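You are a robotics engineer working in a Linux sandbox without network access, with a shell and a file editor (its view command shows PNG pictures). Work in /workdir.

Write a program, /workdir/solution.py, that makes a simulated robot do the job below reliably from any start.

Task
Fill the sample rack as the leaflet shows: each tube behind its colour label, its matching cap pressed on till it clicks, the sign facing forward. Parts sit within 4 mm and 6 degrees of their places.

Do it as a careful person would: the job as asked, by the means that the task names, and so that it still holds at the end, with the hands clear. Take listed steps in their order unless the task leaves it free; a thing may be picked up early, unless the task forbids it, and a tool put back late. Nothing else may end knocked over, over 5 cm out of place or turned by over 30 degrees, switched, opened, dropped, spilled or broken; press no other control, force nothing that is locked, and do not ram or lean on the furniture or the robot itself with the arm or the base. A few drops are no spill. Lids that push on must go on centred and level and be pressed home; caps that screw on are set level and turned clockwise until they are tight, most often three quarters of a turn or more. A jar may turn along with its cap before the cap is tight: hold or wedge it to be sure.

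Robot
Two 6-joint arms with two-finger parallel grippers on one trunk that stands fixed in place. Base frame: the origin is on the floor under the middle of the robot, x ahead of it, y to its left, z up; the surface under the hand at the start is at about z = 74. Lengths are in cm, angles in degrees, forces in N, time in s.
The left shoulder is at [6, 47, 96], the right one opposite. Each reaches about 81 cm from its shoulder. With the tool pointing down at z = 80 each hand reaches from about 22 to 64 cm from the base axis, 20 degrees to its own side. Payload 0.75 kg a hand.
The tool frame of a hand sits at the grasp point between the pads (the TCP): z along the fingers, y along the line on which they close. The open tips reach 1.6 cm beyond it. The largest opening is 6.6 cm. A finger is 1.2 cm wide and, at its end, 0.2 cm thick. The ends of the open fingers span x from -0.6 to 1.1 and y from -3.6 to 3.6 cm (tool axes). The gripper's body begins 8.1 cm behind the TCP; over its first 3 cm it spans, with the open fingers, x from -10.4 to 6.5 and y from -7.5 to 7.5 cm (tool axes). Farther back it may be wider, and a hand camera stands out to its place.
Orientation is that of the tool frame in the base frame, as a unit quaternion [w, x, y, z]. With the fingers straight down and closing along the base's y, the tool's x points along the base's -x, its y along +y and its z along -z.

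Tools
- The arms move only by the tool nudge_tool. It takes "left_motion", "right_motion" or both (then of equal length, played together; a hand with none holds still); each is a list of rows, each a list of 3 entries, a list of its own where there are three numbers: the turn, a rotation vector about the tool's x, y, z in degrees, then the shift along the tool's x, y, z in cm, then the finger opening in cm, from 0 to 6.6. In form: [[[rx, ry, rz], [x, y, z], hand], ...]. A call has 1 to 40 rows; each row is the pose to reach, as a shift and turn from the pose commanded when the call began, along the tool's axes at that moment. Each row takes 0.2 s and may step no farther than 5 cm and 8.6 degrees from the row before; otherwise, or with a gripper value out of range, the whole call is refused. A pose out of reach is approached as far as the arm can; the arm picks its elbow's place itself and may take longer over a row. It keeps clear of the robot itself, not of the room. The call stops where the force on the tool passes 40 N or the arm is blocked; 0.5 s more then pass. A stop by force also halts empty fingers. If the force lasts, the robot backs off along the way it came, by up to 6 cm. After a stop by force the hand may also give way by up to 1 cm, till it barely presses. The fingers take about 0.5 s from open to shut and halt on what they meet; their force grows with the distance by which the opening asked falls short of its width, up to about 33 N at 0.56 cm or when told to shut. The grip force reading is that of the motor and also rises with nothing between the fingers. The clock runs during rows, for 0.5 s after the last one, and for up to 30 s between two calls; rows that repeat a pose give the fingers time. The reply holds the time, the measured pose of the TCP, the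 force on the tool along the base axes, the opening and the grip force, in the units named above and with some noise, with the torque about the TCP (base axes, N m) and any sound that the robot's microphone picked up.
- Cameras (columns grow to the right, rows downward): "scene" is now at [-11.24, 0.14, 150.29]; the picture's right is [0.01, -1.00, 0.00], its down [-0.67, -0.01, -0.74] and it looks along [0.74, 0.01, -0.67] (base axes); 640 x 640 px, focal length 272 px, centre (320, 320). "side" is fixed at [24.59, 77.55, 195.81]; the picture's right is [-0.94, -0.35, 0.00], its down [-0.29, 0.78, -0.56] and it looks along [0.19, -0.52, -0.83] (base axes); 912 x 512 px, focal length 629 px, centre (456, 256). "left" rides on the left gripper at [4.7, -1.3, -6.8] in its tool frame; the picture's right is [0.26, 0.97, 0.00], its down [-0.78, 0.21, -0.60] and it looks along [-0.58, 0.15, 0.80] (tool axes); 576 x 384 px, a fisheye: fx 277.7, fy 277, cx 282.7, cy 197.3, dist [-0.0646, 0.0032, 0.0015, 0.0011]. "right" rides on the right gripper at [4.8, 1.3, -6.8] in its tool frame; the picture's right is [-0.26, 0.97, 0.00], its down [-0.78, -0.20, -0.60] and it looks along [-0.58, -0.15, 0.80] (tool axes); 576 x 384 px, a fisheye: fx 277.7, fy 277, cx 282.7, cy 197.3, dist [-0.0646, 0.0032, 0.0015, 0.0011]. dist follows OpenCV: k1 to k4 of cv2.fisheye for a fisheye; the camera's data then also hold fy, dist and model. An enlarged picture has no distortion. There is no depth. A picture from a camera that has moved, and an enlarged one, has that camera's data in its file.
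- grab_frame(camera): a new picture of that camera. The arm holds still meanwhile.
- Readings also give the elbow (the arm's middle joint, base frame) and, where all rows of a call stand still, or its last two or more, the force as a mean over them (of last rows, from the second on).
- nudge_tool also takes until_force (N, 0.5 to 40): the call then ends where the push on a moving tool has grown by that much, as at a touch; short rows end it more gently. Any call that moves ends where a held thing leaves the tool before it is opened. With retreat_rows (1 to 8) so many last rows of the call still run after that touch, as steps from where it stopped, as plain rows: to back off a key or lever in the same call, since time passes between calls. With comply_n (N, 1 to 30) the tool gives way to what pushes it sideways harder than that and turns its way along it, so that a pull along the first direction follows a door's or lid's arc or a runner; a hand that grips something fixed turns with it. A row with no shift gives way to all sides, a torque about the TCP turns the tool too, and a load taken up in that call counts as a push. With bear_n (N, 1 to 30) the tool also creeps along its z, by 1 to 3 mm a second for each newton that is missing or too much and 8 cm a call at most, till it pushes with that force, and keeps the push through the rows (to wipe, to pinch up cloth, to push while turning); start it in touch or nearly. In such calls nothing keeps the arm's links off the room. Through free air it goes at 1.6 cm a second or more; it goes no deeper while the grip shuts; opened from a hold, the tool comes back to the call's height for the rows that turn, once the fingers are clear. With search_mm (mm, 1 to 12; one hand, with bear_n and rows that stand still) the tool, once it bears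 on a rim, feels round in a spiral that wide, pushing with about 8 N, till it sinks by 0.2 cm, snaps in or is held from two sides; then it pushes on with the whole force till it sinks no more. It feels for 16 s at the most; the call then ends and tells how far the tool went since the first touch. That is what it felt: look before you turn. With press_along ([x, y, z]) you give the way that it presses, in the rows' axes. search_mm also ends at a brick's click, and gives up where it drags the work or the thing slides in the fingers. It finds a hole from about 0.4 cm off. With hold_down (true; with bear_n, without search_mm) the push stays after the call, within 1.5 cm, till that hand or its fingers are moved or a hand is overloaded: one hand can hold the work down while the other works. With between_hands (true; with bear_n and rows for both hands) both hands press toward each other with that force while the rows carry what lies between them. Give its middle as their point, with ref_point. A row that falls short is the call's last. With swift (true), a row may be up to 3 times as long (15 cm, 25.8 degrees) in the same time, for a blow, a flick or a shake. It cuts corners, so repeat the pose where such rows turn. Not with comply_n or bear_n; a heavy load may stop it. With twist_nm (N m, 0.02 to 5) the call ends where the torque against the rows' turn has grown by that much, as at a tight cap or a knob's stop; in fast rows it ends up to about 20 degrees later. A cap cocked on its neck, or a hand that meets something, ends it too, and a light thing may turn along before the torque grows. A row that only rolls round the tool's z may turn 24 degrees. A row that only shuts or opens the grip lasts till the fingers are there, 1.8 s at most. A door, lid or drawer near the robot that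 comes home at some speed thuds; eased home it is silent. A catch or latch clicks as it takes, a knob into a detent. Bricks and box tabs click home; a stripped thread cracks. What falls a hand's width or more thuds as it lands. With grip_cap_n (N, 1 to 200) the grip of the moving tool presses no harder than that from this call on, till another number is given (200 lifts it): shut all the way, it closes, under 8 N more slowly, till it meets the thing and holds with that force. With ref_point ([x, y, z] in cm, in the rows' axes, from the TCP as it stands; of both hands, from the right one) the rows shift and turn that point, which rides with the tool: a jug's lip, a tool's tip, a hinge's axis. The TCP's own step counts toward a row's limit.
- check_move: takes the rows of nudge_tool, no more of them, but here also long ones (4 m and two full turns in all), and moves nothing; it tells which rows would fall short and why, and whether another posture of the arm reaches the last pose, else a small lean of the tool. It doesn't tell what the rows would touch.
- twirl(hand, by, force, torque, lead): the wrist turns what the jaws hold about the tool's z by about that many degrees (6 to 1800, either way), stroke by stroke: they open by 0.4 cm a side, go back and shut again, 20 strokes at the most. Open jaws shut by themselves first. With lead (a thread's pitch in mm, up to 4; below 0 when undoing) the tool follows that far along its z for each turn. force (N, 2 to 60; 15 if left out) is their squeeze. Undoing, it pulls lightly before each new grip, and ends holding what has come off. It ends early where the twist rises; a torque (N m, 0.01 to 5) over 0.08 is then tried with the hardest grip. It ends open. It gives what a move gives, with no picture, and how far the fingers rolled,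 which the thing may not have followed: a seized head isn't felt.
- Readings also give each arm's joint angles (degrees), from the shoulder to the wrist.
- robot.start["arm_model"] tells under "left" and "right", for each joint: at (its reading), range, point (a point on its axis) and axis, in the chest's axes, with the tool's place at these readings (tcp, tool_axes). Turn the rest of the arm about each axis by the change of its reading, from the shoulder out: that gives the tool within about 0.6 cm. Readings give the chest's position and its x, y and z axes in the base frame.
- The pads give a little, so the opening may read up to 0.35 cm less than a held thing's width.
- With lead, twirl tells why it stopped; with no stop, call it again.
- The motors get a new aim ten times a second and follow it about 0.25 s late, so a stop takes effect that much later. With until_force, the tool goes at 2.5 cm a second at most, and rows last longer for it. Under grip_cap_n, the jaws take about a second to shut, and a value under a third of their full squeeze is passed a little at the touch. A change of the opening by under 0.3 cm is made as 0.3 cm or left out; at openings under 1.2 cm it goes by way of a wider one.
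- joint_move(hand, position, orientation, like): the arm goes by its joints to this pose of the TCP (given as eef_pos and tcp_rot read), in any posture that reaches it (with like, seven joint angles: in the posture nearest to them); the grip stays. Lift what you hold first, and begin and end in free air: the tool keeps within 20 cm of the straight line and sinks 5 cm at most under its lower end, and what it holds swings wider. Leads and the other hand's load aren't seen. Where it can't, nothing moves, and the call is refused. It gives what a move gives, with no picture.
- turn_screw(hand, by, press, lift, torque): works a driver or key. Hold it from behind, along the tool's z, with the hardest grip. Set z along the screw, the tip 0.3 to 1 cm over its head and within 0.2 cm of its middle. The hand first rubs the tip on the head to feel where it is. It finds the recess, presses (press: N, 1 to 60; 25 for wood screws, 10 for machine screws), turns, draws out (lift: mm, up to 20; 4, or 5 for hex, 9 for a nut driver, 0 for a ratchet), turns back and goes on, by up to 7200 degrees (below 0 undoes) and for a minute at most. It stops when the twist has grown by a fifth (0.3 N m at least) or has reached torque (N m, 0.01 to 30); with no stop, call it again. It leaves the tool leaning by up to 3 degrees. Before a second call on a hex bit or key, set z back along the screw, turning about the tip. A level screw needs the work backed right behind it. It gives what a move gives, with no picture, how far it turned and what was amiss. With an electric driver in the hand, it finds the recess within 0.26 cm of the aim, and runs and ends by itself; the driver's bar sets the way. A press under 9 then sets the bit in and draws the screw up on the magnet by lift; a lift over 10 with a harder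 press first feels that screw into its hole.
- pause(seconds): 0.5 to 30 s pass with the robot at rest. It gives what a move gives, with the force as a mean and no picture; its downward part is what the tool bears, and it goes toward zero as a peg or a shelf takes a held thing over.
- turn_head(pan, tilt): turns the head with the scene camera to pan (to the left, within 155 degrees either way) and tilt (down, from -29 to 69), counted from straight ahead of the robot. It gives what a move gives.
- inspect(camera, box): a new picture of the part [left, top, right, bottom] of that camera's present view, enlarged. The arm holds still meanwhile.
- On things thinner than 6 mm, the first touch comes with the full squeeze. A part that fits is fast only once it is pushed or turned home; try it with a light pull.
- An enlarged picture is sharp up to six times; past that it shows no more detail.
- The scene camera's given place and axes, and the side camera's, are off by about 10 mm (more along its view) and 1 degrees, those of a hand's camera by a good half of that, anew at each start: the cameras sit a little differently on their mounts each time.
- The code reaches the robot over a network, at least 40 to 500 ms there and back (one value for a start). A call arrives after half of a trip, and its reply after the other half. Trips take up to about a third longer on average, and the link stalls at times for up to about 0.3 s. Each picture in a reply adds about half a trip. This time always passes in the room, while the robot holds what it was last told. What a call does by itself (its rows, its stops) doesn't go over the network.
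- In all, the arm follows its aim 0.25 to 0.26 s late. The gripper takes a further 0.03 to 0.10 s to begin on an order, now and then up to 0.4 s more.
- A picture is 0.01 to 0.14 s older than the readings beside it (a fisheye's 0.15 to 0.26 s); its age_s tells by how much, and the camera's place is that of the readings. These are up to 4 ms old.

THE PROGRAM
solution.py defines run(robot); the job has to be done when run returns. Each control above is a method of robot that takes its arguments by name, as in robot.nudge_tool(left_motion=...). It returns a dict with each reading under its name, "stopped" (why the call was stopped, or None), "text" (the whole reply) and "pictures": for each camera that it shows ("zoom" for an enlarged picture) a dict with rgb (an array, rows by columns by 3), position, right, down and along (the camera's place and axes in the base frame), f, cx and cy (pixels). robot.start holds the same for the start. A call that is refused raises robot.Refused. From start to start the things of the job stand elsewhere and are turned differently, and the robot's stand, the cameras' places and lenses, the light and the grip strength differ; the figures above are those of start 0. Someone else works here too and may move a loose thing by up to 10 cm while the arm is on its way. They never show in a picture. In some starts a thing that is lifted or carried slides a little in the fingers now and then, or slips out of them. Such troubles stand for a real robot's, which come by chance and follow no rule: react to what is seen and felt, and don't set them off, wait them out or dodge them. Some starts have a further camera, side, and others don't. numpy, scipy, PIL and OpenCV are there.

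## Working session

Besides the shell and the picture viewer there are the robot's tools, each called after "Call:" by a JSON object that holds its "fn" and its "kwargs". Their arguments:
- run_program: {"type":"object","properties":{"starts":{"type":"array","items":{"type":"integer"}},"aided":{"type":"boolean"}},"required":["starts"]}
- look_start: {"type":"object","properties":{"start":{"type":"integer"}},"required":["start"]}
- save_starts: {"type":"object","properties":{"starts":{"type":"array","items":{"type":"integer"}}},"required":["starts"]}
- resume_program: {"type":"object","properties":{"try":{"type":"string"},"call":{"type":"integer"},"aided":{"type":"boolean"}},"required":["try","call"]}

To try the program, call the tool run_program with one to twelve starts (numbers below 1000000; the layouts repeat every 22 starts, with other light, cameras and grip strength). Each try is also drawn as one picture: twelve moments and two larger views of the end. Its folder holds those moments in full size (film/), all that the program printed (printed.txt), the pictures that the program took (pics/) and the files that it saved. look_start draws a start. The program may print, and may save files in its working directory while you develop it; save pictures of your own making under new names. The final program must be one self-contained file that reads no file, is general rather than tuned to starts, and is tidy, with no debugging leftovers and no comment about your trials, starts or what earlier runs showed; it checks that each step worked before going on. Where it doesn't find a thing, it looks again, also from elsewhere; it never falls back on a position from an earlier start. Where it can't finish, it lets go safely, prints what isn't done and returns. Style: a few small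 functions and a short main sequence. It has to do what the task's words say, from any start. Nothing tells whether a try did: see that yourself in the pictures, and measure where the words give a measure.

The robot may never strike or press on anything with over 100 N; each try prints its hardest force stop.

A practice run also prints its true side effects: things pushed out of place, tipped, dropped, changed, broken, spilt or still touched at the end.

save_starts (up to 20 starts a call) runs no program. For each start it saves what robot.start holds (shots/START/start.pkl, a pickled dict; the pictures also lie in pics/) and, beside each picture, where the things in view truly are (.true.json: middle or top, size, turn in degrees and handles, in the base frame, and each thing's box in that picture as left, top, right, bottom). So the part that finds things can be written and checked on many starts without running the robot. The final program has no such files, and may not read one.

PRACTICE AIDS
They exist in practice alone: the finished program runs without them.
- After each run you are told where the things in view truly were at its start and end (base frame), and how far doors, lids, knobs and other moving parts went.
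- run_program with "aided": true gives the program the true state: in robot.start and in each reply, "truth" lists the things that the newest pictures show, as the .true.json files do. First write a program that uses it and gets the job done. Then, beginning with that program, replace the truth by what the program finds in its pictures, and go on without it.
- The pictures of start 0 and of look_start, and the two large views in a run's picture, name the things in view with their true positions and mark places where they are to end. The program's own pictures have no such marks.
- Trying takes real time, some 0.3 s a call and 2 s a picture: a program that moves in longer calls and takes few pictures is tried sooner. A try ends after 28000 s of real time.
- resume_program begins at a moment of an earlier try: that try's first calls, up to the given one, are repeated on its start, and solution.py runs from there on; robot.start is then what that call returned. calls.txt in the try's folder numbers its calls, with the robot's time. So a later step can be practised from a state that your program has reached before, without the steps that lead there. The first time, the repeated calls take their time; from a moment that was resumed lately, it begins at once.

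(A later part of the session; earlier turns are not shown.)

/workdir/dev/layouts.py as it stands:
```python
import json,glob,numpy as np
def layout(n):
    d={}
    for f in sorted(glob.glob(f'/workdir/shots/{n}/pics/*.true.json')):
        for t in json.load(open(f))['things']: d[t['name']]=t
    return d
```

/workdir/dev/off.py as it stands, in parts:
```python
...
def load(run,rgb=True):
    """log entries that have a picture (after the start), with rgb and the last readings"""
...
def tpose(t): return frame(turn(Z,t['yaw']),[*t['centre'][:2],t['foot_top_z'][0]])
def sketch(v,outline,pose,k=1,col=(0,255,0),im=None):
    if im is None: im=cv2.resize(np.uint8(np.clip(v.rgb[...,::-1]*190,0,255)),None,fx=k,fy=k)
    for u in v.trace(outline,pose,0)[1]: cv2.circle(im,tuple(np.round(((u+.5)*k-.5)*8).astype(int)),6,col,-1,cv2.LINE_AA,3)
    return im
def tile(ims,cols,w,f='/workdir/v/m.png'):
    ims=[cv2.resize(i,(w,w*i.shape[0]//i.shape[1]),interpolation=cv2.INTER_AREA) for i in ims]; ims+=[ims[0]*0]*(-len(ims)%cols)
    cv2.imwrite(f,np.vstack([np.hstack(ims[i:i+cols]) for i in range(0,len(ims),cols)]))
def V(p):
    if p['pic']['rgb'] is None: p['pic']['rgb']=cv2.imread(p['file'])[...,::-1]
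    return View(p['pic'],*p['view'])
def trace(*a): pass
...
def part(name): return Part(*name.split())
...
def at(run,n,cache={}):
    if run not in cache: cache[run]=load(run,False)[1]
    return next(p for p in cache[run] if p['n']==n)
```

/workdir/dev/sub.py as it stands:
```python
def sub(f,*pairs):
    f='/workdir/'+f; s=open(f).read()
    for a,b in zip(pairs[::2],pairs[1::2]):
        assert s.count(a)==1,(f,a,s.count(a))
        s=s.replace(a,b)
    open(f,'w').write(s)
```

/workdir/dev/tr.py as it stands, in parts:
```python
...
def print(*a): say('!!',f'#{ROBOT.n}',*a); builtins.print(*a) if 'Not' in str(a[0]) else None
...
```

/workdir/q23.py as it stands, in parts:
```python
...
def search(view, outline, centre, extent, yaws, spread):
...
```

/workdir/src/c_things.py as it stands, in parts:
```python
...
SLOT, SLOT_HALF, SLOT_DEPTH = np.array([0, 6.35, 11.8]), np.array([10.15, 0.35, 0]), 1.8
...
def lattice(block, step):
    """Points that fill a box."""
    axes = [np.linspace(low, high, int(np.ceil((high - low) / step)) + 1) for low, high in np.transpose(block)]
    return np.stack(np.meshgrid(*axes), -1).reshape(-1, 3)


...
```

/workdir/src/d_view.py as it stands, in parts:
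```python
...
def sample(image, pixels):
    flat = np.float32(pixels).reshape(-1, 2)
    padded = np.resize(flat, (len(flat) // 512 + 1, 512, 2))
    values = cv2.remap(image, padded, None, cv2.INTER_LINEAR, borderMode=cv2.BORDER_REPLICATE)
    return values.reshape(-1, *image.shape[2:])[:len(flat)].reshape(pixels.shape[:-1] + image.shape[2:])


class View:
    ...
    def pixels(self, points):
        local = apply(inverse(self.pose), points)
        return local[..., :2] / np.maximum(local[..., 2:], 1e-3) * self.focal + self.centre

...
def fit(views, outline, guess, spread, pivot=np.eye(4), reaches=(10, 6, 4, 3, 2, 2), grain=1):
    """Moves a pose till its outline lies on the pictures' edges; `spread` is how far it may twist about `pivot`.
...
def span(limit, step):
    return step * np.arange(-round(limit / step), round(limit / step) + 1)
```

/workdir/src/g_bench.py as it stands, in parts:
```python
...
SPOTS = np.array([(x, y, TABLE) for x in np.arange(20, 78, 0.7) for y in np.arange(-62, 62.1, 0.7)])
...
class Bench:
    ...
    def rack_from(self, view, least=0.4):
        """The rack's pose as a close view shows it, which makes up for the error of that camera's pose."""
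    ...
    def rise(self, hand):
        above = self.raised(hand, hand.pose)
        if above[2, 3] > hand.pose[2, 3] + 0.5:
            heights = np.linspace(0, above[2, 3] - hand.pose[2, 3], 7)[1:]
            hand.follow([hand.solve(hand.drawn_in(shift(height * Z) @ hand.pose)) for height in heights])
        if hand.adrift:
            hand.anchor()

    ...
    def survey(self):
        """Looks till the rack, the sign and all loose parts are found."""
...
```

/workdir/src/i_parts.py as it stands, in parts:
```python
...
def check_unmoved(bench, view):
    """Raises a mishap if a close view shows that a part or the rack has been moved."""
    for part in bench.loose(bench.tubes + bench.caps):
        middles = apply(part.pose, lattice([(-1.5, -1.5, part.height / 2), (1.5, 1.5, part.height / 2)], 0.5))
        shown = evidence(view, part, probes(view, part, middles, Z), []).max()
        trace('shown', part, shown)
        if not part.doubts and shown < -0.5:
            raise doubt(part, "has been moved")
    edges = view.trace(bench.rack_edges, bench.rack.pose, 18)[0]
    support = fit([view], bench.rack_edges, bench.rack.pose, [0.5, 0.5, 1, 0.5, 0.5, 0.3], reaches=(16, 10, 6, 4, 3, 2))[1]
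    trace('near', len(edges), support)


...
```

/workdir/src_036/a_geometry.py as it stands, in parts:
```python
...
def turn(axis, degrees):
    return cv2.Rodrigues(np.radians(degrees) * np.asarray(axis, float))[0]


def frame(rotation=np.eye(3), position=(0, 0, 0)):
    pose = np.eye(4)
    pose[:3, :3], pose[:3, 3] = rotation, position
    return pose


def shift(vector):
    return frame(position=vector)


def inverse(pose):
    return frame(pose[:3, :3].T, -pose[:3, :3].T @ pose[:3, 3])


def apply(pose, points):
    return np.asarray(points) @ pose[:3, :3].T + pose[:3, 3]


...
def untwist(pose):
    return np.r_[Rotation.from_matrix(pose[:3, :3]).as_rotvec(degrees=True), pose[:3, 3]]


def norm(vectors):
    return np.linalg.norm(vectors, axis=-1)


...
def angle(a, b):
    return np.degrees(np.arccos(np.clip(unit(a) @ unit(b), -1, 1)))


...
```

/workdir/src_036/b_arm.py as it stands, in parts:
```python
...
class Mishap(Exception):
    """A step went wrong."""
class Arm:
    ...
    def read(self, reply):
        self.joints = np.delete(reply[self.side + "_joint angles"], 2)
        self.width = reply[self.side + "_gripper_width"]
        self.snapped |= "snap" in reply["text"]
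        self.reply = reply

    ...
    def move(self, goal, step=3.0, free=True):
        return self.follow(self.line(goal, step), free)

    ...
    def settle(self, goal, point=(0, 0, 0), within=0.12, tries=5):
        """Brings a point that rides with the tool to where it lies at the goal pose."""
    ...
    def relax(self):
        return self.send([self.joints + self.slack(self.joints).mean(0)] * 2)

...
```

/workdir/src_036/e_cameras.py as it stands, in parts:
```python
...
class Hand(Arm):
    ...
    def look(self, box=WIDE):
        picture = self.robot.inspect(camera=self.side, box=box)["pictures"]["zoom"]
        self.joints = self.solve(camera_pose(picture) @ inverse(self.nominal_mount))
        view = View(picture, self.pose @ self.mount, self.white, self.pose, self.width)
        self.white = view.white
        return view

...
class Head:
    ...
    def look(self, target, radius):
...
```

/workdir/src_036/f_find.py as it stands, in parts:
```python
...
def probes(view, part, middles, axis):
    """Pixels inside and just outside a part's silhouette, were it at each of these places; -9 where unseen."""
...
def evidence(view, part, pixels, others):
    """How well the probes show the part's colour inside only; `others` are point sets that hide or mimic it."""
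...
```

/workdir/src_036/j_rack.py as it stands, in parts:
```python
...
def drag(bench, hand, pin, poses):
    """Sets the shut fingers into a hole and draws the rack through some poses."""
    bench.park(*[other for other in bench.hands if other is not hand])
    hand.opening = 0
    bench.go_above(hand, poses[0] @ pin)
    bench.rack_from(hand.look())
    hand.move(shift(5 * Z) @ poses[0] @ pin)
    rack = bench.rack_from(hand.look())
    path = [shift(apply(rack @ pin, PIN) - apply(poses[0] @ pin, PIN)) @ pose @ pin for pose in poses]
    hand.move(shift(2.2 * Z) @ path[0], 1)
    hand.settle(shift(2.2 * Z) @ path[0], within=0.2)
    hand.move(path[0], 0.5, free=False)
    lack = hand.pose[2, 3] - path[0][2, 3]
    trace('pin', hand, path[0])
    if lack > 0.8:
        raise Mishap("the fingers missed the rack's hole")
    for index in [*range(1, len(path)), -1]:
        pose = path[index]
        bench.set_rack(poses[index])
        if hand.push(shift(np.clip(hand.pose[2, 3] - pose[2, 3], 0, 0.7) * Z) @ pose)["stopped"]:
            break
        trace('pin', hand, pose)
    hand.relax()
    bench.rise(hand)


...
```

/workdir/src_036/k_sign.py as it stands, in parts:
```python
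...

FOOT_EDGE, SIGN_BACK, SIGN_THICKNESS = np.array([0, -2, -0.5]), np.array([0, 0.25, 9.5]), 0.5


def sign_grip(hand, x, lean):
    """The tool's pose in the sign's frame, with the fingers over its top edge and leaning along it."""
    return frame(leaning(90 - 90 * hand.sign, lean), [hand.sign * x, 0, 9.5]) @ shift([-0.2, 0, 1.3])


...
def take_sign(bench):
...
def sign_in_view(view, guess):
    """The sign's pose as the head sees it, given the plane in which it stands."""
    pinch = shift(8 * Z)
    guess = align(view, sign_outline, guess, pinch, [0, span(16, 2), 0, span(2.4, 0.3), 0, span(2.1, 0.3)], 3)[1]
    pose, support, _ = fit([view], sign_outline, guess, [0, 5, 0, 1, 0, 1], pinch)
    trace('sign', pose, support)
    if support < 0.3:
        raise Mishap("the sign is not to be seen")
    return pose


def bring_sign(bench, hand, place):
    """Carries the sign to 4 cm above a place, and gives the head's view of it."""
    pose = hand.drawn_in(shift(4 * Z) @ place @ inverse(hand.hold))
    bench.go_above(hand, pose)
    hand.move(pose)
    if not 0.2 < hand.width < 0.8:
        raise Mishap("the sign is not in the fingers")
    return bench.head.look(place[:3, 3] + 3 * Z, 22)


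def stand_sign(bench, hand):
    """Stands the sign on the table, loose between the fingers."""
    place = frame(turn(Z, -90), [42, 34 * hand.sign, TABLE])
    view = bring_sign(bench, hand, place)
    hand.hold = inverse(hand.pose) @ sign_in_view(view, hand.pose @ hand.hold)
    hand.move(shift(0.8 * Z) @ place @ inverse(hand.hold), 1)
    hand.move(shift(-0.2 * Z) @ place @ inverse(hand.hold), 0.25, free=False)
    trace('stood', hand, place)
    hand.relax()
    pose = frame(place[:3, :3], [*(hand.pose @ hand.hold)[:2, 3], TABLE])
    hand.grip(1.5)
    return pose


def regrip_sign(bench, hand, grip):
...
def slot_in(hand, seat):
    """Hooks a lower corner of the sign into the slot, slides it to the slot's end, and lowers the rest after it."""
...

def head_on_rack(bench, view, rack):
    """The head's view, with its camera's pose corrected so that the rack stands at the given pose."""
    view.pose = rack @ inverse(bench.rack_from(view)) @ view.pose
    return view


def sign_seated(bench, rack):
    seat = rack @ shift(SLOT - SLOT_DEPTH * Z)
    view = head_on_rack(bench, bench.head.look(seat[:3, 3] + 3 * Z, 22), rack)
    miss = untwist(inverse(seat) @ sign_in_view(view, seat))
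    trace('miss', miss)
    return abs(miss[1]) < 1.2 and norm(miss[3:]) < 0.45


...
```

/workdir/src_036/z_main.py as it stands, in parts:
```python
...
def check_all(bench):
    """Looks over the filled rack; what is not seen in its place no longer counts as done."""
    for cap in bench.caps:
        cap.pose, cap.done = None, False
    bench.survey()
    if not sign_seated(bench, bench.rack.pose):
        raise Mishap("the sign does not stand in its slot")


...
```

View /workdir/v/m.png

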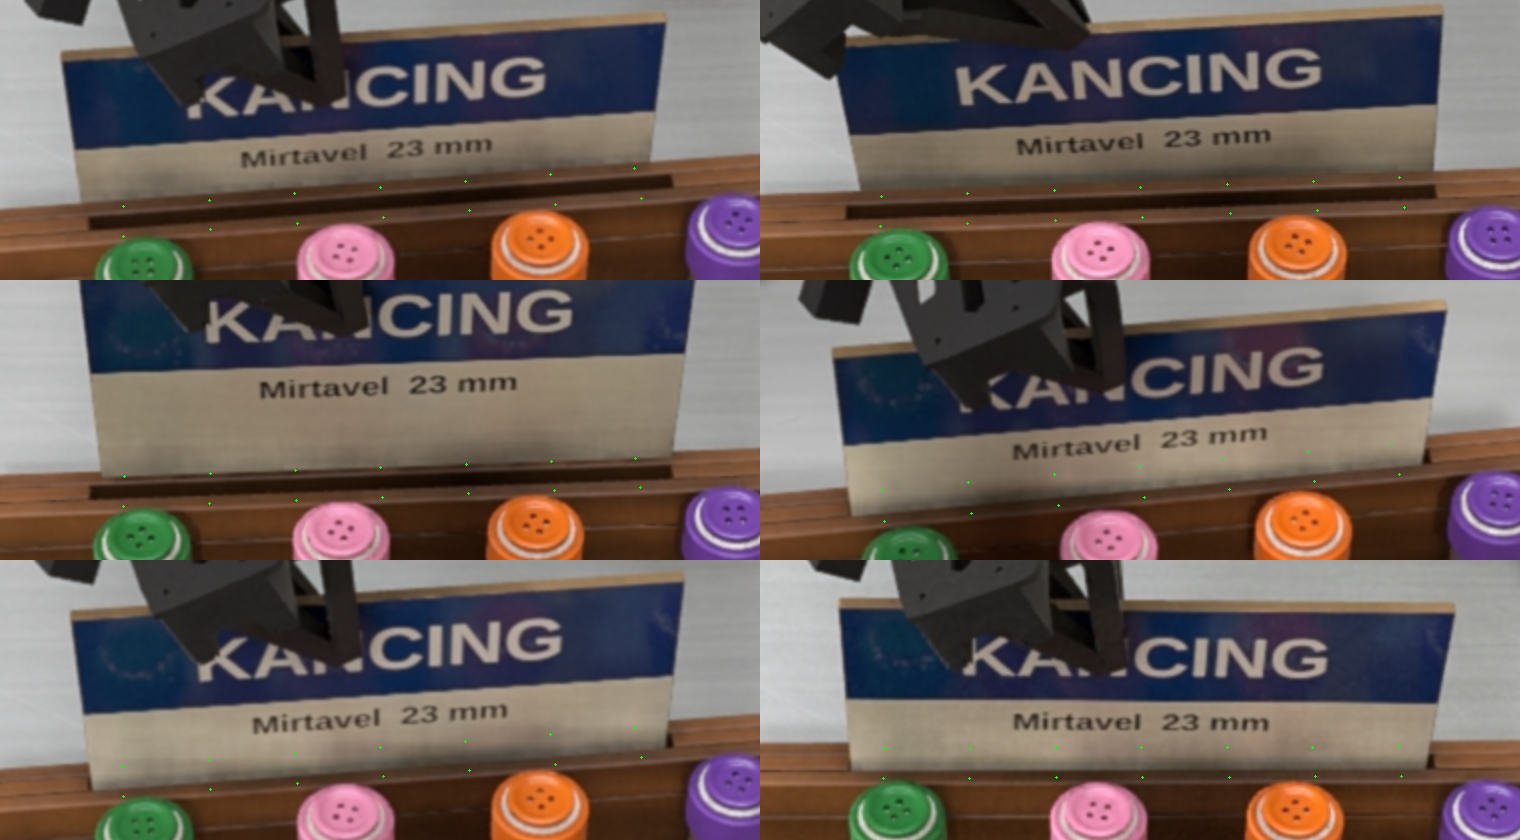

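```bash
cd /workdir && python - <<'EOF'
exec(open('dev/sub.py').read())
s=open('src/k_sign.py').read()
i=s.index('def head_on_rack')
s=s[:i]+'''def sign_seated(bench):
    """Whether the head sees the sign level, all the way down, and between the two lips of the slot."""
    view = bench.head.look(apply(bench.rack.pose, SLOT), 22)
    seat = bench.rack_from(view) @ shift(SIGN_SEAT)
    miss = untwist(inverse(seat) @ sign_in_view(view, seat))
    lips = apply(seat, lattice([(-9, -0.7, SLOT_DEPTH), (9, 0.4, SLOT_DEPTH)], 1.1))
    front, back = np.median(sample(view.rgb[..., 2], view.pixels(lips)).reshape(2, -1), 1)
    trace('miss', miss, round(back / front, 2))
    return abs(miss[1]) < 1.2 and norm(miss[3:]) < 0.45 and back > 1.7 * front


def release_sign(bench, hand):
    """Opens the fingers little by little; takes the sign again unless it stays seated."""
    hand.relax()
    for opening in (0.9, 1.3, 3.6):
        hand.grip(opening)
    if sign_seated(bench):
        hand.load, bench.sign.pose, bench.sign.done = None, bench.rack.pose @ shift(SIGN_SEAT), True
    else:
        hand.grip(0)
    return bench.sign.done


def place_sign(bench):
    bench.survey()
    if not any(hand.load for hand in bench.hands):
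        take_sign(bench)
    hand = next(hand for hand in bench.hands if hand.load)
    grip = sign_grip(hand, -2, 25)
    for aside in (0, -0.45, 0.45):
        regrip_sign(bench, hand, grip)
        view = bring_sign(bench, hand, bench.rack.pose @ shift(SLOT))
        trace('signhold', hand)
        if angle((hand.hold @ grip)[:3, 2], Z) > 8 or norm((hand.hold @ grip)[:3, 3]) > 1.5:
            raise Mishap("the sign has slid in the fingers")
        slot_in(hand, bench.rack_from(view) @ shift(SIGN_SEAT + aside * Y))
        if sign_seated(bench) and release_sign(bench, hand):
            return bench.rise(hand)
    raise Mishap("the sign does not go into its slot")
'''
open('src/k_sign.py','w').write(s)
sub('src/k_sign.py',
'''FOOT_EDGE, SIGN_BACK, SIGN_THICKNESS = np.array([0, -2, -0.5]), np.array([0, 0.25, 9.5]), 0.5
''','''FOOT_EDGE, SIGN_BACK, SIGN_THICKNESS = np.array([0, -2, -0.5]), np.array([0, 0.25, 9.5]), 0.5
SIGN_SEAT = SLOT - SLOT_DEPTH * Z
''',
"[0, span(16, 2), 0, span(2.4, 0.3), 0, span(2.1, 0.3)]","[0, span(36, 2), 0, span(3, 0.3), 0, span(2.4, 0.3)]",
'''    """Carries the sign to 4 cm above a place, and gives the head's view of it."""''',
'''    """Carries the sign to 4 cm above a place and measures how it sits in the fingers; gives the head's view."""''',
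'''    return bench.head.look(place[:3, 3] + 3 * Z, 22)
''','''    view = bench.head.look(place[:3, 3] + 3 * Z, 22)
    hand.hold = inverse(hand.pose) @ sign_in_view(view, hand.pose @ hand.hold)
    return view
''',
'''    view = bring_sign(bench, hand, place)
    hand.hold = inverse(hand.pose) @ sign_in_view(view, hand.pose @ hand.hold)
    hand.move(shift(0.8''','''    bring_sign(bench, hand, place)
    hand.move(shift(0.8''')
sub('src/z_main.py',"sign_seated(bench, bench.rack.pose)","sign_seated(bench)")
EOF
cat > q35.py <<'EOF'
exec(open('dev/off.py').read())
import re
from multiprocessing import Pool
def job(r):
    txt=open(f'{r}/out.txt').read(); out=[]
    for n in sorted(set(map(int,re.findall(r'#(\d+) miss',txt)))):
        p=at(r,n); v=V(p); m=re.search(rf'#{n} rack \[(\S+) (\S+) (\S+)\] yaw (\S+)',txt); K=frame(turn(Z,float(m[4])),[float(x) for x in m.groups()[:3]])
        seat=fit([v],rack_outline,K,[.5,.5,2,1,1,.3])[0]@shift(SIGN_SEAT)
        lips = apply(seat, lattice([(-9, -0.7, SLOT_DEPTH), (9, 0.4, SLOT_DEPTH)], 1.1))
        front, back = np.median(sample(view.rgb[..., 2] if 0 else v.rgb[...,2], v.pixels(lips)).reshape(2, -1), 1)
        t=p['truth']['header sign']; y=apply(inverse(tpose(p['truth']['sample rack'])),t['centre'])-SLOT-2.95*Z
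        out.append((round(float(back/front),2),y.round(1).tolist(),r[5:],n))
    return out
R=sorted(sum(Pool(2).map(job,sorted(glob.glob('runs/03[67]_start*'))),[]))
print(lattice([(-9, -0.7, SLOT_DEPTH), (9, 0.4, SLOT_DEPTH)], 1.1).shape)
for r in R[:18]: print(r)
print(len(R),R[-1])
p=at('037_start51',716); v=V(p); g=frame(turn(Z,-87.4),[43.6,-.5,89.8]); P=sign_in_view(v,g); print(apply(P,4.75*Z),angle(P[:3,2],Z),fit([v],sign_outline,P,[0,1,0,.1,0,.1])[1]); tile([sketch(v,sign_outline,P)],1,640)
EOF
timeout 500 python q35.py; for a in "54 189" "47 86" "53 455" "54 151" "56 436" "56 732" "58 684"; do set -- $a; echo "== $a"; grep -B5 -A6 "^!! #$2 " runs/037_start$1/out.txt | grep -v 'near\|==' | cut -c1-170; done
```

```text
(36, 3)
(1.2, [-0.7, 1.2, -0.7], '037_start55', 795)
(1.2, [-0.6, 1.2, -0.7], '037_start55', 760)
(1.21, [-0.5, 1.2, -0.8], '037_start55', 869)
(1.23, [-0.3, 1.2, -0.7], '037_start55', 858)
(1.24, [-0.5, 1.2, -0.7], '037_start55', 810)
(1.24, [0.3, 0.8, 1.7], '037_start51', 794)
(1.25, [-0.7, 1.1, -0.8], '037_start55', 750)
(1.25, [-0.4, 1.2, -0.8], '037_start55', 740)
(1.26, [-0.3, 1.2, -0.7], '037_start55', 825)
(1.26, [0.1, 1.4, -0.5], '037_start51', 736)
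(1.29, [-0.2, 1.1, -0.5], '037_start51', 779)
(1.31, [-0.2, 1.2, -0.5], '037_start51', 746)
(1.65, [-0.1, -0.0, -0.0], '036_start49', 775)
(1.83, [0.1, -0.1, -0.0], '036_start46', 889)
(1.9, [-0.1, -0.0, -0.0], '036_start42', 892)
(1.95, [-0.0, -0.1, -0.0], '036_start34', 828)
(2.15, [-0.2, -0.1, -0.0], '037_start53', 805)
(2.17, [-0.2, -0.0, -0.0], '036_start50', 768)
76 (4.15, [-0.1, -0.2, 0.2], '036_start37', 844)
== 54 189
#170 hold r black cap tilt 14 w 3.04 fit [0.05 0.11 -0.11] sup 0.87 gain -0.0 true-mine [-0.26 -0.83 0.09] tilt 0 vs 0
#181 survey 3 rack [41.38 4.86] -83.1 true [41.70 4.40] -84
#183 rack [41.39 4.91 73.85] yaw -83.0 lean 0.4 sup 0.83
#185 rack [41.33 4.99 73.86] yaw -83.0 lean 0.3 sup 0.77
#189 pin l tilt 24 [0.21 -0.47 1.37] [-11.4, 15.5, 10.1] [41.7, 4.4, 79.9] -84.0 0 
!! #189 the fingers missed the rack's hole
#198 survey 3 rack [41.38 4.85] -83.1 true [41.70 4.40] -84
#200 rack [41.38 4.83 73.99] yaw -83.2 lean 0.6 sup 0.95
#202 rack [41.36 4.83 74.00] yaw -83.3 lean 0.6 sup 0.90
#206 pin r tilt 16 [-0.20 -0.08 0.06] [4.0, 4.5, 6.5] [41.7, 4.4, 79.9] -84.0 0 
#207 pin r tilt 16 [0.48 0.56 0.04] [21.4, 24.3, 4.6] [41.7, 4.4, 79.9] -84.0 0 
== 47 86
#72 hold r red tube tilt 14 w 2.55 fit [-0.47 -0.03 0.00] sup 0.94 gain 0.0 true-mine [0.25 0.13 0.03] tilt 1 vs 0
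#82 survey 3 rack [61.79 -9.31] -98.9 true [61.90 -9.20] -99
#84 locate yellow cap [38.95 -0.59] moved [0.05 -0.19] sup 1.00 vs true [-0.25 0.01]
#86 shown yellow cap [-0.89]
!! #86 the yellow cap has been moved
#96 survey 3 rack [61.79 -9.31] -98.9 true [61.90 -9.20] -99
#98 rack [61.71 -9.32 74.06] yaw -98.9 lean 0.1 sup 0.96
#100 rack [61.60 -9.35 74.02] yaw -98.9 lean 0.3 sup 0.92
#102 pin r tilt 24 [0.02 0.10 0.22] [-12.0, -8.0, 2.9] [61.9, -9.2, 79.9] -99.0 0 
#103 pin r tilt 24 [0.82 -0.06 -0.01] [22.2, 13.2, 0.7] [61.9, -9.2, 79.9] -99.0 0 
== 53 455
#448 seated orange cap [-0.06 -0.06 -0.03] sup 0.63 None
#451 survey 3 rack [36.13 -1.48] -89.2 true [35.70 -2.00] -90
#453 locate purple cap [48.36 -31.79] moved [-0.34 -0.59] sup 1.00 
#455 shown purple cap [-1.00]
!! #455 the purple cap has been moved
#465 survey 3 rack [36.13 -1.48] -89.2 true [35.70 -2.00] -90
#467 shown red cap [-0.22]
#467 locate purple cap [41.00 -25.13] moved [-0.00 -0.23] sup 1.00 
== 54 151
#139 pin l tilt 24 [-0.08 -0.16 0.55] [18.5, -4.8, 5.8] [41.7, 4.4, 79.9] -84.0 0 
#147 survey 3 rack [41.38 4.85] -83.1 true [41.70 4.40] -84
#149 locate black cap [39.88 -18.07] moved [0.98 -0.17] sup 0.69 vs true [0.68 -0.07]
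#151 shown black cap [-0.90]
!! #151 the black cap has been moved
#159 survey 3 rack [41.38 4.85] -83.1 true [41.70 4.40] -84
#161 locate black cap [31.69 -11.99] moved [0.49 -0.39] sup 0.91 vs true [-0.01 0.21]
#163 locate black cap [31.68 -12.03] moved [-0.01 -0.04] sup 0.92 vs true [-0.02 0.17]
== 56 436
#432 survey 3 rack [35.98 -1.45] -91.2 true [36.00 -2.00] -92
#434 shown orange cap [-0.26]
#434 locate green cap [40.92 -29.70] moved [-0.08 0.10] sup 1.00 vs true [0.32 0.50]
#436 shown black tube [-0.54]
!! #436 the black tube has been moved
#445 survey 3 rack [35.98 -1.45] -91.2 true [36.00 -2.00] -92
#447 locate green cap [40.88 -29.69] moved [-0.12 0.11] sup 1.00 vs true [0.28 0.51]
#449 shown black tube [-0.61]
#449 shown orange cap [-0.25]
== 56 732
#725 seated black cap [-0.01 -0.04 -0.04] sup 0.97 ([32.0, 9.5, 84.4], 0)
#728 survey 3 rack [35.97 -1.45] -91.2 true [36.00 -2.00] -92
#730 locate red cap [51.16 27.24] moved [-0.34 -0.36] sup 1.00 vs true [-0.44 0.64]
#732 shown red cap [-1.00]
!! #732 the red cap has been moved
#742 survey 3 rack [35.97 -1.45] -91.2 true [36.00 -2.00] -92
#744 locate red cap [46.19 19.47] moved [0.29 -0.43] sup 1.00 vs true [-0.31 0.67]
#746 locate red cap [46.09 19.49] moved [-0.11 0.02] sup 1.00 vs true [-0.41 0.69]
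== 58 684
#680 survey 3 rack [35.68 -1.25] -90.8 true [35.60 -1.10] -91
#682 locate yellow cap [42.29 20.47] moved [-0.11 -0.13] sup 1.00 vs true [0.09 -0.13]
#684 shown yellow cap [-0.90]
!! #684 the yellow cap has been moved
#693 survey 3 rack [35.68 -1.25] -90.8 true [35.60 -1.10] -91
#695 locate yellow cap [37.05 20.27] moved [0.25 0.37] sup 1.00 vs true [0.15 -0.13]
#697 locate yellow cap [36.95 20.37] moved [-0.10 0.10] sup 1.00 vs true [0.05 -0.03]Traceback (most recent call last):
  File "/workdir/q35.py", line 18, in <module>
    p=at('037_start51',716); v=V(p); g=frame(turn(Z,-87.4),[43.6,-.5,89.8]); P=sign_in_view(v,g); print(apply(P,4.75*Z),angle(P[:3,2],Z),fit([v],sign_outline,P,[0,1,0,.1,0,.1])[1]); tile([sketch(v,sign_outline,P)],1,640)
                                                                               ~~~~~~~~~~~~^^^^^
  File "<string>", line 1344, in sign_in_view
Mishap: the sign is not to be seen
```

View /workdir/v/m.png

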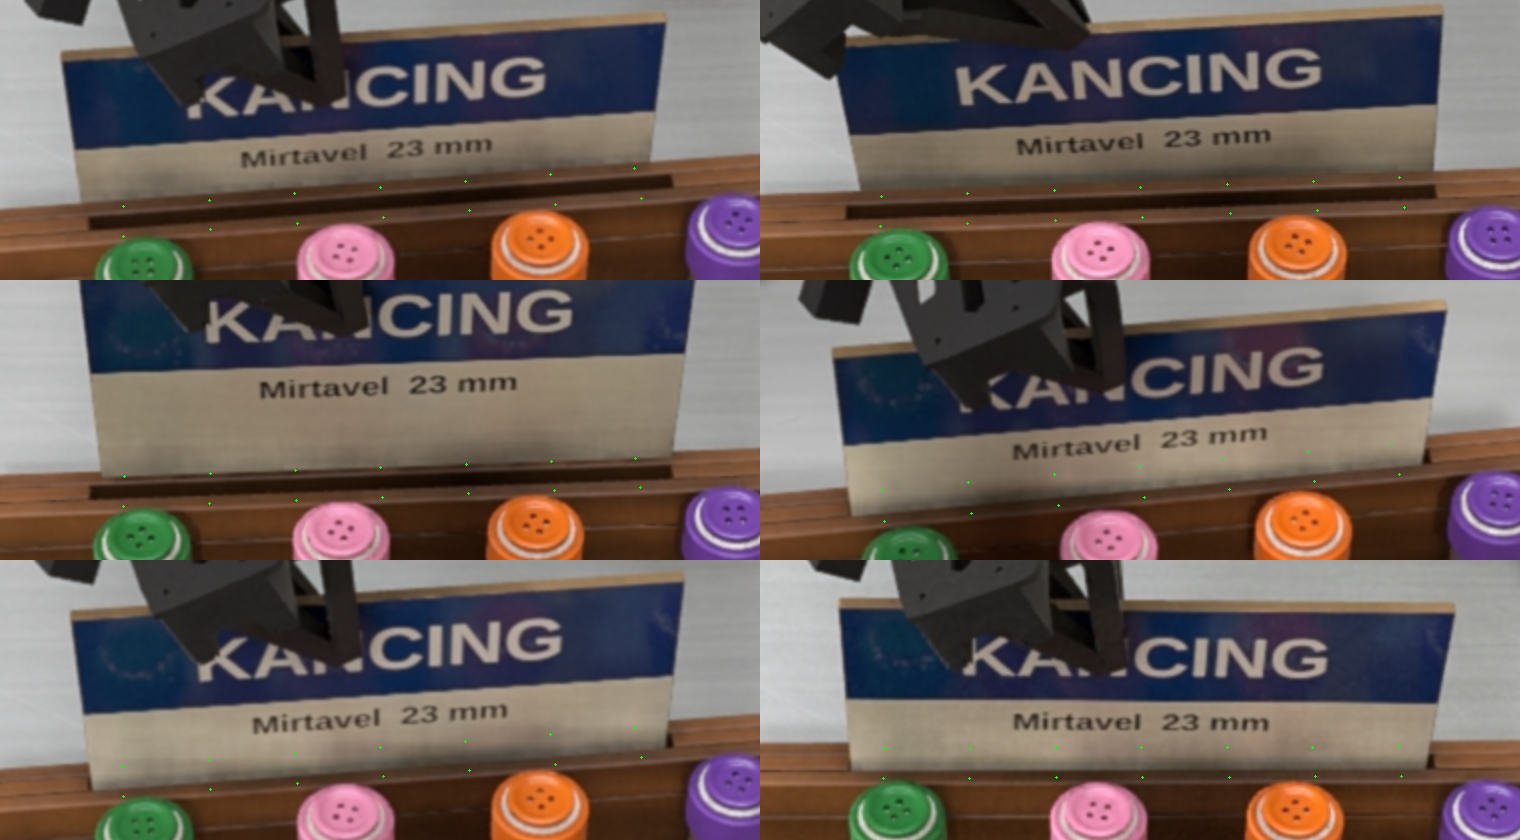

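```bash
cd /workdir && cat > q35.py <<'EOF'
exec(open('dev/off.py').read())
import re
from multiprocessing import Pool
YS=[-1.3,-1.0,-.8,-.6,0,.3,.6]
def job(r):
    txt=open(f'{r}/out.txt').read(); out=[]
    for n in sorted(set(map(int,re.findall(r'#(\d+) miss',txt)))):
        p=at(r,n); v=V(p); m=re.search(rf'#{n} rack \[(\S+) (\S+) (\S+)\] yaw (\S+)',txt); K=frame(turn(Z,float(m[4])),[float(x) for x in m.groups()[:3]])
        seat=fit([v],rack_outline,K,[.5,.5,2,1,1,.3])[0]@shift(SIGN_SEAT)
        c=np.array([np.median(sample(v.rgb,v.pixels(apply(seat,np.outer(span(9,.5),X)+[0,y,SLOT_DEPTH]))),0) for y in YS])
        t=p['truth']['header sign']; y=apply(inverse(tpose(p['truth']['sample rack'])),t['centre'])-SLOT-2.95*Z
        out.append((abs(y[1])<.5 and abs(y[2])<.5,c))
    return out
R=sum(Pool(2).map(job,sorted(glob.glob('runs/03[067]_start*'))),[])
for ok in(True,False):
    A=np.array([r[1] for r in R if r[0]==ok]); print(ok,len(A))
    for nm,q in(('blue',A[...,2]),('green',A[...,1]),('g/r',A[...,1]/A[...,0]),('b/r',A[...,2]/A[...,0])): print('  ',nm,'min',q.min(0),'max',q.max(0))
p=at('037_start51',715); v=V(p); g=frame(turn(Z,-87.4),[43.6,-.5,89.8]); P=sign_in_view(v,g); print(apply(P,4.75*Z),angle(P[:3,2],Z),fit([v],sign_outline,P,[0,1,0,.1,0,.1])[1]); tile([sketch(v,sign_outline,P)],1,640)
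EOF
timeout 500 python q35.py; sed -n 1,8p runs/037_start56/out.txt | cut -c1-150
```

```text
True 85
   blue min [0.06 0.22 0.16 0.13 0.35 0.42 0.44] max [0.17 0.39 0.36 0.29 0.7  0.82 0.87]
   green min [0.17 0.31 0.26 0.22 0.42 0.49 0.52] max [0.33 0.49 0.44 0.39 0.8  0.94 0.99]
   g/r min [0.51 0.66 0.66 0.64 0.86 0.86 0.85] max [0.69 0.77 0.74 0.73 0.93 0.93 0.93]
   b/r min [0.18 0.44 0.41 0.37 0.7  0.71 0.69] max [0.37 0.61 0.6  0.56 0.81 0.81 0.82]
False 13
   blue min [0.14 0.28 0.22 0.19 0.05 0.18 0.18] max [0.16 0.32 0.29 0.25 0.39 0.47 0.51]
   green min [0.28 0.4  0.31 0.28 0.1  0.24 0.27] max [0.29 0.43 0.4  0.36 0.46 0.54 0.59]
   g/r min [0.65 0.72 0.68 0.67 0.55 0.7  0.68] max [0.71 0.74 0.7  0.69 0.91 0.9  0.88]
   b/r min [0.31 0.51 0.47 0.47 0.24 0.51 0.46] max [0.38 0.54 0.51 0.49 0.77 0.77 0.75]
[43.54  0.79 92.37] 22.10528396949297 0.4634146341463415
#2 == wake_up play [0.00 0.00 0.00 0.00] [0.00 0.00 0.00 0.00]
#13 track [0.00]
#13 search 1.0
#57 sightings 5 8
!! #57 the hands have seen too little of the rack
#61 == wake_up play [0.13 0.22 -0.05 0.14] [0.29 -0.20 0.01 0.25]
#115 sightings 11 16
#115 == set_up_rack play [0.17 0.36 0.01 0.34] [0.25 -0.15 -0.05 0.35]
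```

View /workdir/v/m.png

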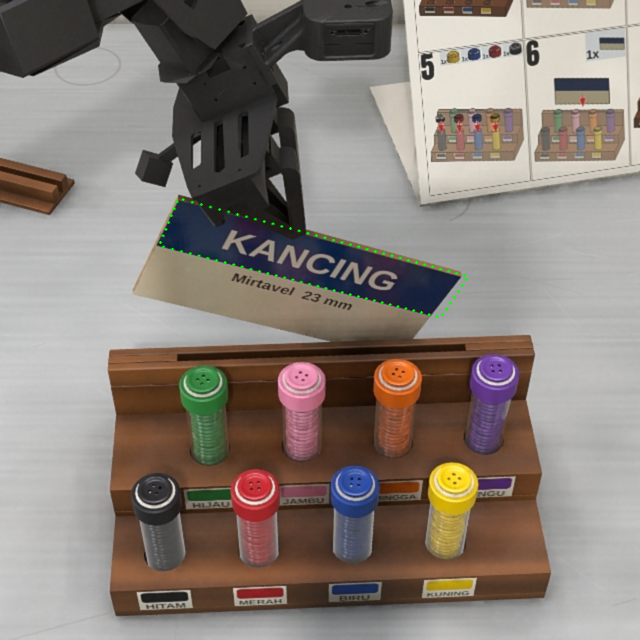

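```bash
cd /workdir && python - <<'EOF'
exec(open('dev/sub.py').read())
sub('src/k_sign.py',
'''    lips = apply(seat, lattice([(-9, -0.7, SLOT_DEPTH), (9, 0.4, SLOT_DEPTH)], 1.1))
    front, back = np.median(sample(view.rgb[..., 2], view.pixels(lips)).reshape(2, -1), 1)
    trace('miss', miss, round(back / front, 2))
    return abs(miss[1]) < 1.2 and norm(miss[3:]) < 0.45 and back > 1.7 * front
''','''    lines = apply(seat, lattice([(-9, -1.3, SLOT_DEPTH), (9, 0, SLOT_DEPTH)], 1.5))
    wall, slot = np.median(sample(view.rgb[..., 2], view.pixels(lines)).reshape(2, -1), 1)
    trace('miss', miss, round(slot / wall, 2))
    return abs(miss[1]) < 1.2 and norm(miss[3:]) < 0.45 and slot > 1.7 * wall
''',
'"""Whether the head sees the sign level, all the way down, and between the two lips of the slot."""',
'"""Whether the head sees the sign level and all the way down, its pale face hiding the slot but not the wall."""',
"to 4 cm above a place and measures how it sits in the fingers; gives the head's view","above a place and measures how it sits in the fingers; gives the head's view",
"shift(4 * Z) @ place @ inverse(hand.hold)","shift(5.5 * Z) @ place @ inverse(hand.hold)")
sub('src/i_parts.py',
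'''    edges = view.trace(bench.rack_edges, bench.rack.pose, 18)[0]
    support = fit([view], bench.rack_edges, bench.rack.pose, [0.5, 0.5, 1, 0.5, 0.5, 0.3], reaches=(16, 10, 6, 4, 3, 2))[1]
    trace('near', len(edges), support)
''','''    if len(view.trace(bench.rack_edges, bench.rack.pose, 18)[0]) > 40:
        bench.rack_from(view, 0.35)
''')
EOF
cat > q36.py <<'EOF'
exec(open('dev/off.py').read())
log,P=load('037_start54',False)
for e in log:
    if 183<=e['n']<=190 and 'left_eef_pos' in e: print(e['n'],e['call'],e['left_eef_pos'],e['left_joint angles'],e['left_ft_force'],e['left_gripper_width'],e['stopped'])
v=V(at('037_start54',185)); tile([sketch(v,rack_outline,at('037_start54',185)['note'][1])],1,640)
EOF
python q36.py; grep -h ' pin ' runs/03[67]_start*/out.txt | awk '{n=substr($1,2); if(n!=last+1) print; last=n}' | tr -d '[],' | awk '{print $8,$3,$5,$6,$7}' | sort -n | tail -8
```

```text
184 nudge_tool [44.65, -0.87, 86.78] [50.1, 41.0, 0.0, 68.9, 4.4, 43.0, -7.2] [1.4, -2.5, 4.2] 0.0 None
186 nudge_tool [44.21, -0.85, 83.82] [50.5, 42.8, 0.0, 71.7, 4.6, 38.3, -6.8] [0.2, -0.1, 3.9] 0.0 None
187 nudge_tool [44.51, -0.45, 83.73] [50.1, 42.8, 0.0, 71.7, 4.1, 38.5, -6.6] [-5.9, 7.2, 2.2] 0.0 None
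188 nudge_tool [44.18, -0.74, 83.7] [50.4, 42.8, 0.0, 71.7, 4.6, 38.6, -7.4] [-7.7, 9.2, 1.4] 0.0 None
189 nudge_tool [44.55, -1.24, 82.77] [50.6, 44.4, 0.0, 71.1, 3.9, 36.4, -6.4] [-11.4, 15.5, 10.1] 0.0 None
190 nudge_tool [44.63, -1.23, 82.82] [50.6, 44.4, 0.0, 71.0, 3.7, 36.5, -6.5] [-2.7, 4.6, -0.9] 0.0 None
0.23 l 16 -0.30 -0.14
0.28 l 24 -0.01 -0.08
0.29 l 8 0.13 -0.20
0.31 l 24 -0.05 0.02
0.32 l 24 0.14 -0.15
0.33 r 16 0.15 0.02
0.38 r 16 0.12 0.11
1.37 l 24 0.21 -0.47
```

View /workdir/v/m.png

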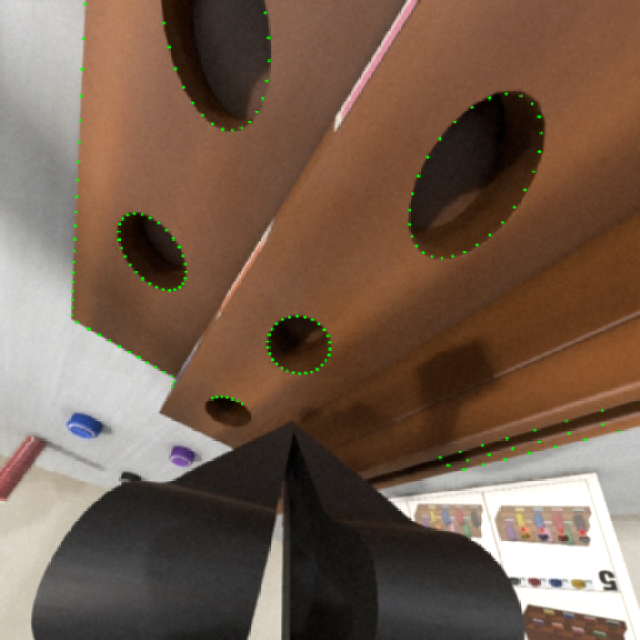

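```bash
cd /workdir && python - <<'EOF'
exec(open('dev/sub.py').read())
sub('src/j_rack.py',
'''    hand.move(shift(2.2 * Z) @ path[0], 1)
    hand.settle(shift(2.2 * Z) @ path[0], within=0.2)
''','''    hand.move(path[0] @ shift(-2.4 * Z), 1)
    hand.settle(path[0] @ shift(-2.4 * Z), within=0.2)
''')
EOF
grep -H ' survey .*tilt' runs/03[67]_start*/out.txt | sed 's#runs/##; s#/out.txt##; s/rack \[[^]]*\] [^ ]* true \[[^]]*\] [^ ]*//' | cut -c1-170 | head -20; grep -h ' survey ' runs/03[67]_start*/out.txt | awk '{print $3}' | sort -n | uniq -c
```

```text
036_start34:#60 survey 3  blue tube [67.60 13.60 74.00] true [62.1, 12.1, 78.8] tilt 0
036_start37:#268 survey 3  yellow tube [65.50 -23.50 74.00] true [63.1, -23.8, 78.8] tilt 0
036_start37:#298 survey 3  yellow tube [65.50 -23.50 74.00] true [63.1, -23.8, 78.8] tilt 0
036_start46:#396 survey 4  black cap [71.80 41.60 74.00] true [52.7, -16.6, 75.0] tilt 0
036_start46:#428 survey 4  black cap [72.50 41.60 74.00] true [52.7, -16.6, 75.0] tilt 0
036_start46:#468 survey 4  black cap [71.80 41.60 74.00] true [52.7, -16.6, 75.0] tilt 0
036_start46:#507 survey 4  black cap [72.50 41.60 74.00] true [52.7, -16.6, 75.0] tilt 0
036_start46:#545 survey 4  black cap [70.40 41.60 74.00] true [52.7, -16.6, 75.0] tilt 0
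036_start46:#662 survey 3  blue cap [66.90 53.50 74.00] true [40.0, -34.3, 75.0] tilt 0
036_start46:#688 survey 3  blue cap [66.90 53.50 74.00] true [40.0, -34.3, 75.0] tilt 0
036_start48:#60 survey 3  yellow cap [76.00 -22.80 74.00] true [48.9, 26.1, 75.0] tilt 0
037_start48:#61 survey 3  yellow cap [76.00 -22.80 74.00] true [48.9, 26.1, 75.0] tilt 0
037_start48:#83 survey 3  yellow cap [76.00 -22.80 74.00] true [48.9, 26.1, 75.0] tilt 0
037_start56:#118 survey 3  blue tube [59.20 12.90 74.00] true [62.1, 12.1, 78.8] tilt 0
037_start56:#144 survey 3  blue tube [59.90 12.90 74.00] true [62.1, 12.1, 78.8] tilt 0
037_start56:#165 survey 3  blue tube [59.90 12.90 74.00] true [62.1, 12.1, 78.8] tilt 0
037_start56:#192 survey 3  blue tube [59.90 12.90 74.00] true [62.1, 12.1, 78.8] tilt 0
037_start56:#215 survey 3  blue tube [59.90 12.90 74.00] true [62.1, 12.1, 78.8] tilt 0
037_start56:#241 survey 3  blue tube [59.90 12.90 74.00] true [62.1, 12.1, 78.8] tilt 0
037_start56:#270 survey 3  blue tube [59.90 12.90 74.00] true [62.1, 12.1, 78.8] tilt 0
    526 3
      8 4
      2 6
```

```bash
cd /workdir && sed -n '/^#545 survey/,/^#720/p' runs/036_start46/out.txt | grep 'survey\|==\|!!\|locate' | cut -c1-170; grep 'locate blue tube' runs/037_start56/out.txt runs/036_start34/out.txt | cut -c1-150; cat > q37.py <<'EOF'
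exec(open('dev/off.py').read())
ims=[]
for r,n,nm,a,b in(('036_start46',662,'blue cap',(66.9,53.5),(40,-34.3)),('036_start46',545,'black cap',(70.4,41.6),(52.7,-16.6)),('037_start56',144,'blue tube',(59.9,12.9),(62.1,12.1))):
    P=[p for p in load(r,False)[1] if p['n']<=n and p['view']][-3 if n==545 else -2:]
    for p in P:
        v=V(p); Q=part(nm); im=sketch(v,Q.outline,shift([*a,74]),col=(0,0,255)); ims.append(sketch(v,Q.outline,shift([*b,74]),im=im))
        print(r,p['n'],p['camera'],[round(float(evidence(v,Q,probes(v,Q,SPOTS[norm(SPOTS[:,:2]-c)<1.2]+Q.height/2*Z,Z),[]).max()),2) for c in(a,b)])
tile([cv2.resize(i,(640,640)) for i in ims[:6]],3,500)
EOF
python q37.py
```

```text
#545 survey 4 rack [36.02 -1.17] -90.3 true [35.60 -1.20] -90 black cap [70.40 41.60 74.00] true [52.7, -16.6, 75.0] tilt 0
#547 locate purple cap [51.25 -28.56] moved [-0.25 0.54] sup 1.00 
#549 locate purple cap [51.15 -28.52] moved [-0.10 0.05] sup 1.00 
#574 == add_part black tube play [0.26 -0.06 -0.11 0.26] [0.56 -0.08 -0.14 0.08]
#577 survey 3 rack [36.02 -1.17] -90.3 true [35.60 -1.20] -90
#579 locate black tube [52.71 49.43] moved [-0.19 0.13] sup 0.78 vs true [0.51 -0.17]
#581 locate black tube [52.72 49.45] moved [0.02 0.02] sup 1.00 vs true [0.52 -0.15]
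#603 == add_part red tube play [0.42 -0.06 -0.11 0.02] [0.56 -0.08 -0.14 0.08]
#606 survey 3 rack [36.02 -1.17] -90.2 true [35.60 -1.20] -90
#608 locate red tube [43.34 -47.13] moved [0.24 0.17] sup 0.59 vs true [0.24 -0.13]
#610 locate red tube [43.25 -47.11] moved [-0.09 0.01] sup 0.60 vs true [0.15 -0.11]
#630 == add_part blue tube play [0.42 -0.06 -0.11 0.02] [0.54 -0.07 -0.28 0.31]
#633 survey 3 rack [36.02 -1.17] -90.2 true [35.60 -1.20] -90
#635 locate blue tube [52.66 38.00] moved [-0.24 -0.10] sup 0.73 vs true [0.56 -0.10]
#637 locate blue tube [52.62 37.98] moved [-0.04 -0.02] sup 0.70 vs true [0.52 -0.12]
#659 == add_part yellow tube play [0.49 -0.06 -0.11 0.14] [0.54 -0.07 -0.28 0.31]
#662 survey 3 rack [36.01 -1.17] -90.2 true [35.60 -1.20] -90 blue cap [66.90 53.50 74.00] true [40.0, -34.3, 75.0] tilt 0
#664 locate yellow tube [63.22 -13.66] moved [-0.18 0.04] sup 0.87 vs true [0.22 -0.36]
#666 locate yellow tube [63.16 -13.62] moved [-0.06 0.05] sup 0.98 vs true [0.16 -0.32]
#685 == add_part black cap play [0.49 -0.06 -0.11 0.14] [0.34 0.06 -0.18 0.33]
#688 survey 3 rack [36.01 -1.17] -90.2 true [35.60 -1.20] -90 blue cap [66.90 53.50 74.00] true [40.0, -34.3, 75.0] tilt 0
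#690 locate black cap [53.11 -16.76] moved [0.21 0.44] sup 0.97 vs true [0.41 -0.16]
#692 locate black cap [53.01 -16.88] moved [-0.10 -0.11] sup 0.92 vs true [0.31 -0.28]
#749 == add_part red cap play [0.49 -0.06 -0.11 0.14] [0.34 0.14 -0.18 0.35]
#752 survey 3 rack [36.01 -1.17] -90.3 true [35.60 -1.20] -90
#754 locate red cap [39.60 44.78] moved [-0.00 -0.32] sup 1.00 vs true [0.50 -0.02]
#756 locate red cap [39.55 44.74] moved [-0.05 -0.03] sup 1.00 vs true [0.45 -0.06]
#776 == add_part blue cap play [0.36 -0.23 0.07 0.03] [0.34 0.14 -0.18 0.35]
#779 survey 3 rack [36.01 -1.17] -90.3 true [35.60 -1.20] -90
#781 locate blue cap [40.30 -34.36] moved [0.00 0.34] sup 1.00 vs true [0.30 -0.06]
#783 locate blue cap [40.19 -34.41] moved [-0.11 -0.04] sup 1.00 vs true [0.19 -0.11]
#810 == add_part yellow cap play [0.36 -0.23 0.07 0.03] [0.64 -0.07 -0.05 0.15]
#813 survey 3 rack [36.01 -1.17] -90.2 true [35.60 -1.20] -90
#815 locate yellow cap [42.52 34.31] moved [0.12 -0.29] sup 1.00 vs true [0.42 -0.09]
#817 locate yellow cap [42.48 34.28] moved [-0.04 -0.03] sup 1.00 vs true [0.38 -0.12]
#843 == place_sign play [0.36 -0.25 0.00 0.13] [0.64 -0.07 -0.05 0.15]
#884 == check_all play [0.46 0.18 -0.23 0.11] [0.64 -0.07 -0.05 0.15]
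!! #889 The rack is filled.
runs/037_start56/out.txt:#637 locate blue tube [61.68 12.94] moved [0.38 0.04] sup 0.88 vs true [-0.42 0.84]
runs/037_start56/out.txt:#639 locate blue tube [61.63 12.97] moved [-0.05 0.03] sup 0.93 vs true [-0.47 0.87]
runs/036_start34/out.txt:#583 locate blue tube [61.64 12.85] moved [0.34 -0.05] sup 0.97 vs true [-0.46 0.75]
runs/036_start34/out.txt:#585 locate blue tube [61.58 12.85] moved [-0.06 0.00] sup 0.83 vs true [-0.52 0.75]
036_start46 661 scene [0.78, 0.0]
036_start46 662 scene [0.0, 1.0]
036_start46 541 scene [0.0, 0.0]
036_start46 542 scene [0.0, 0.4]
036_start46 544 left [0.75, 0.0]
037_start56 143 scene [0.86, 0.91]
037_start56 144 scene [0.0, 0.0]
```

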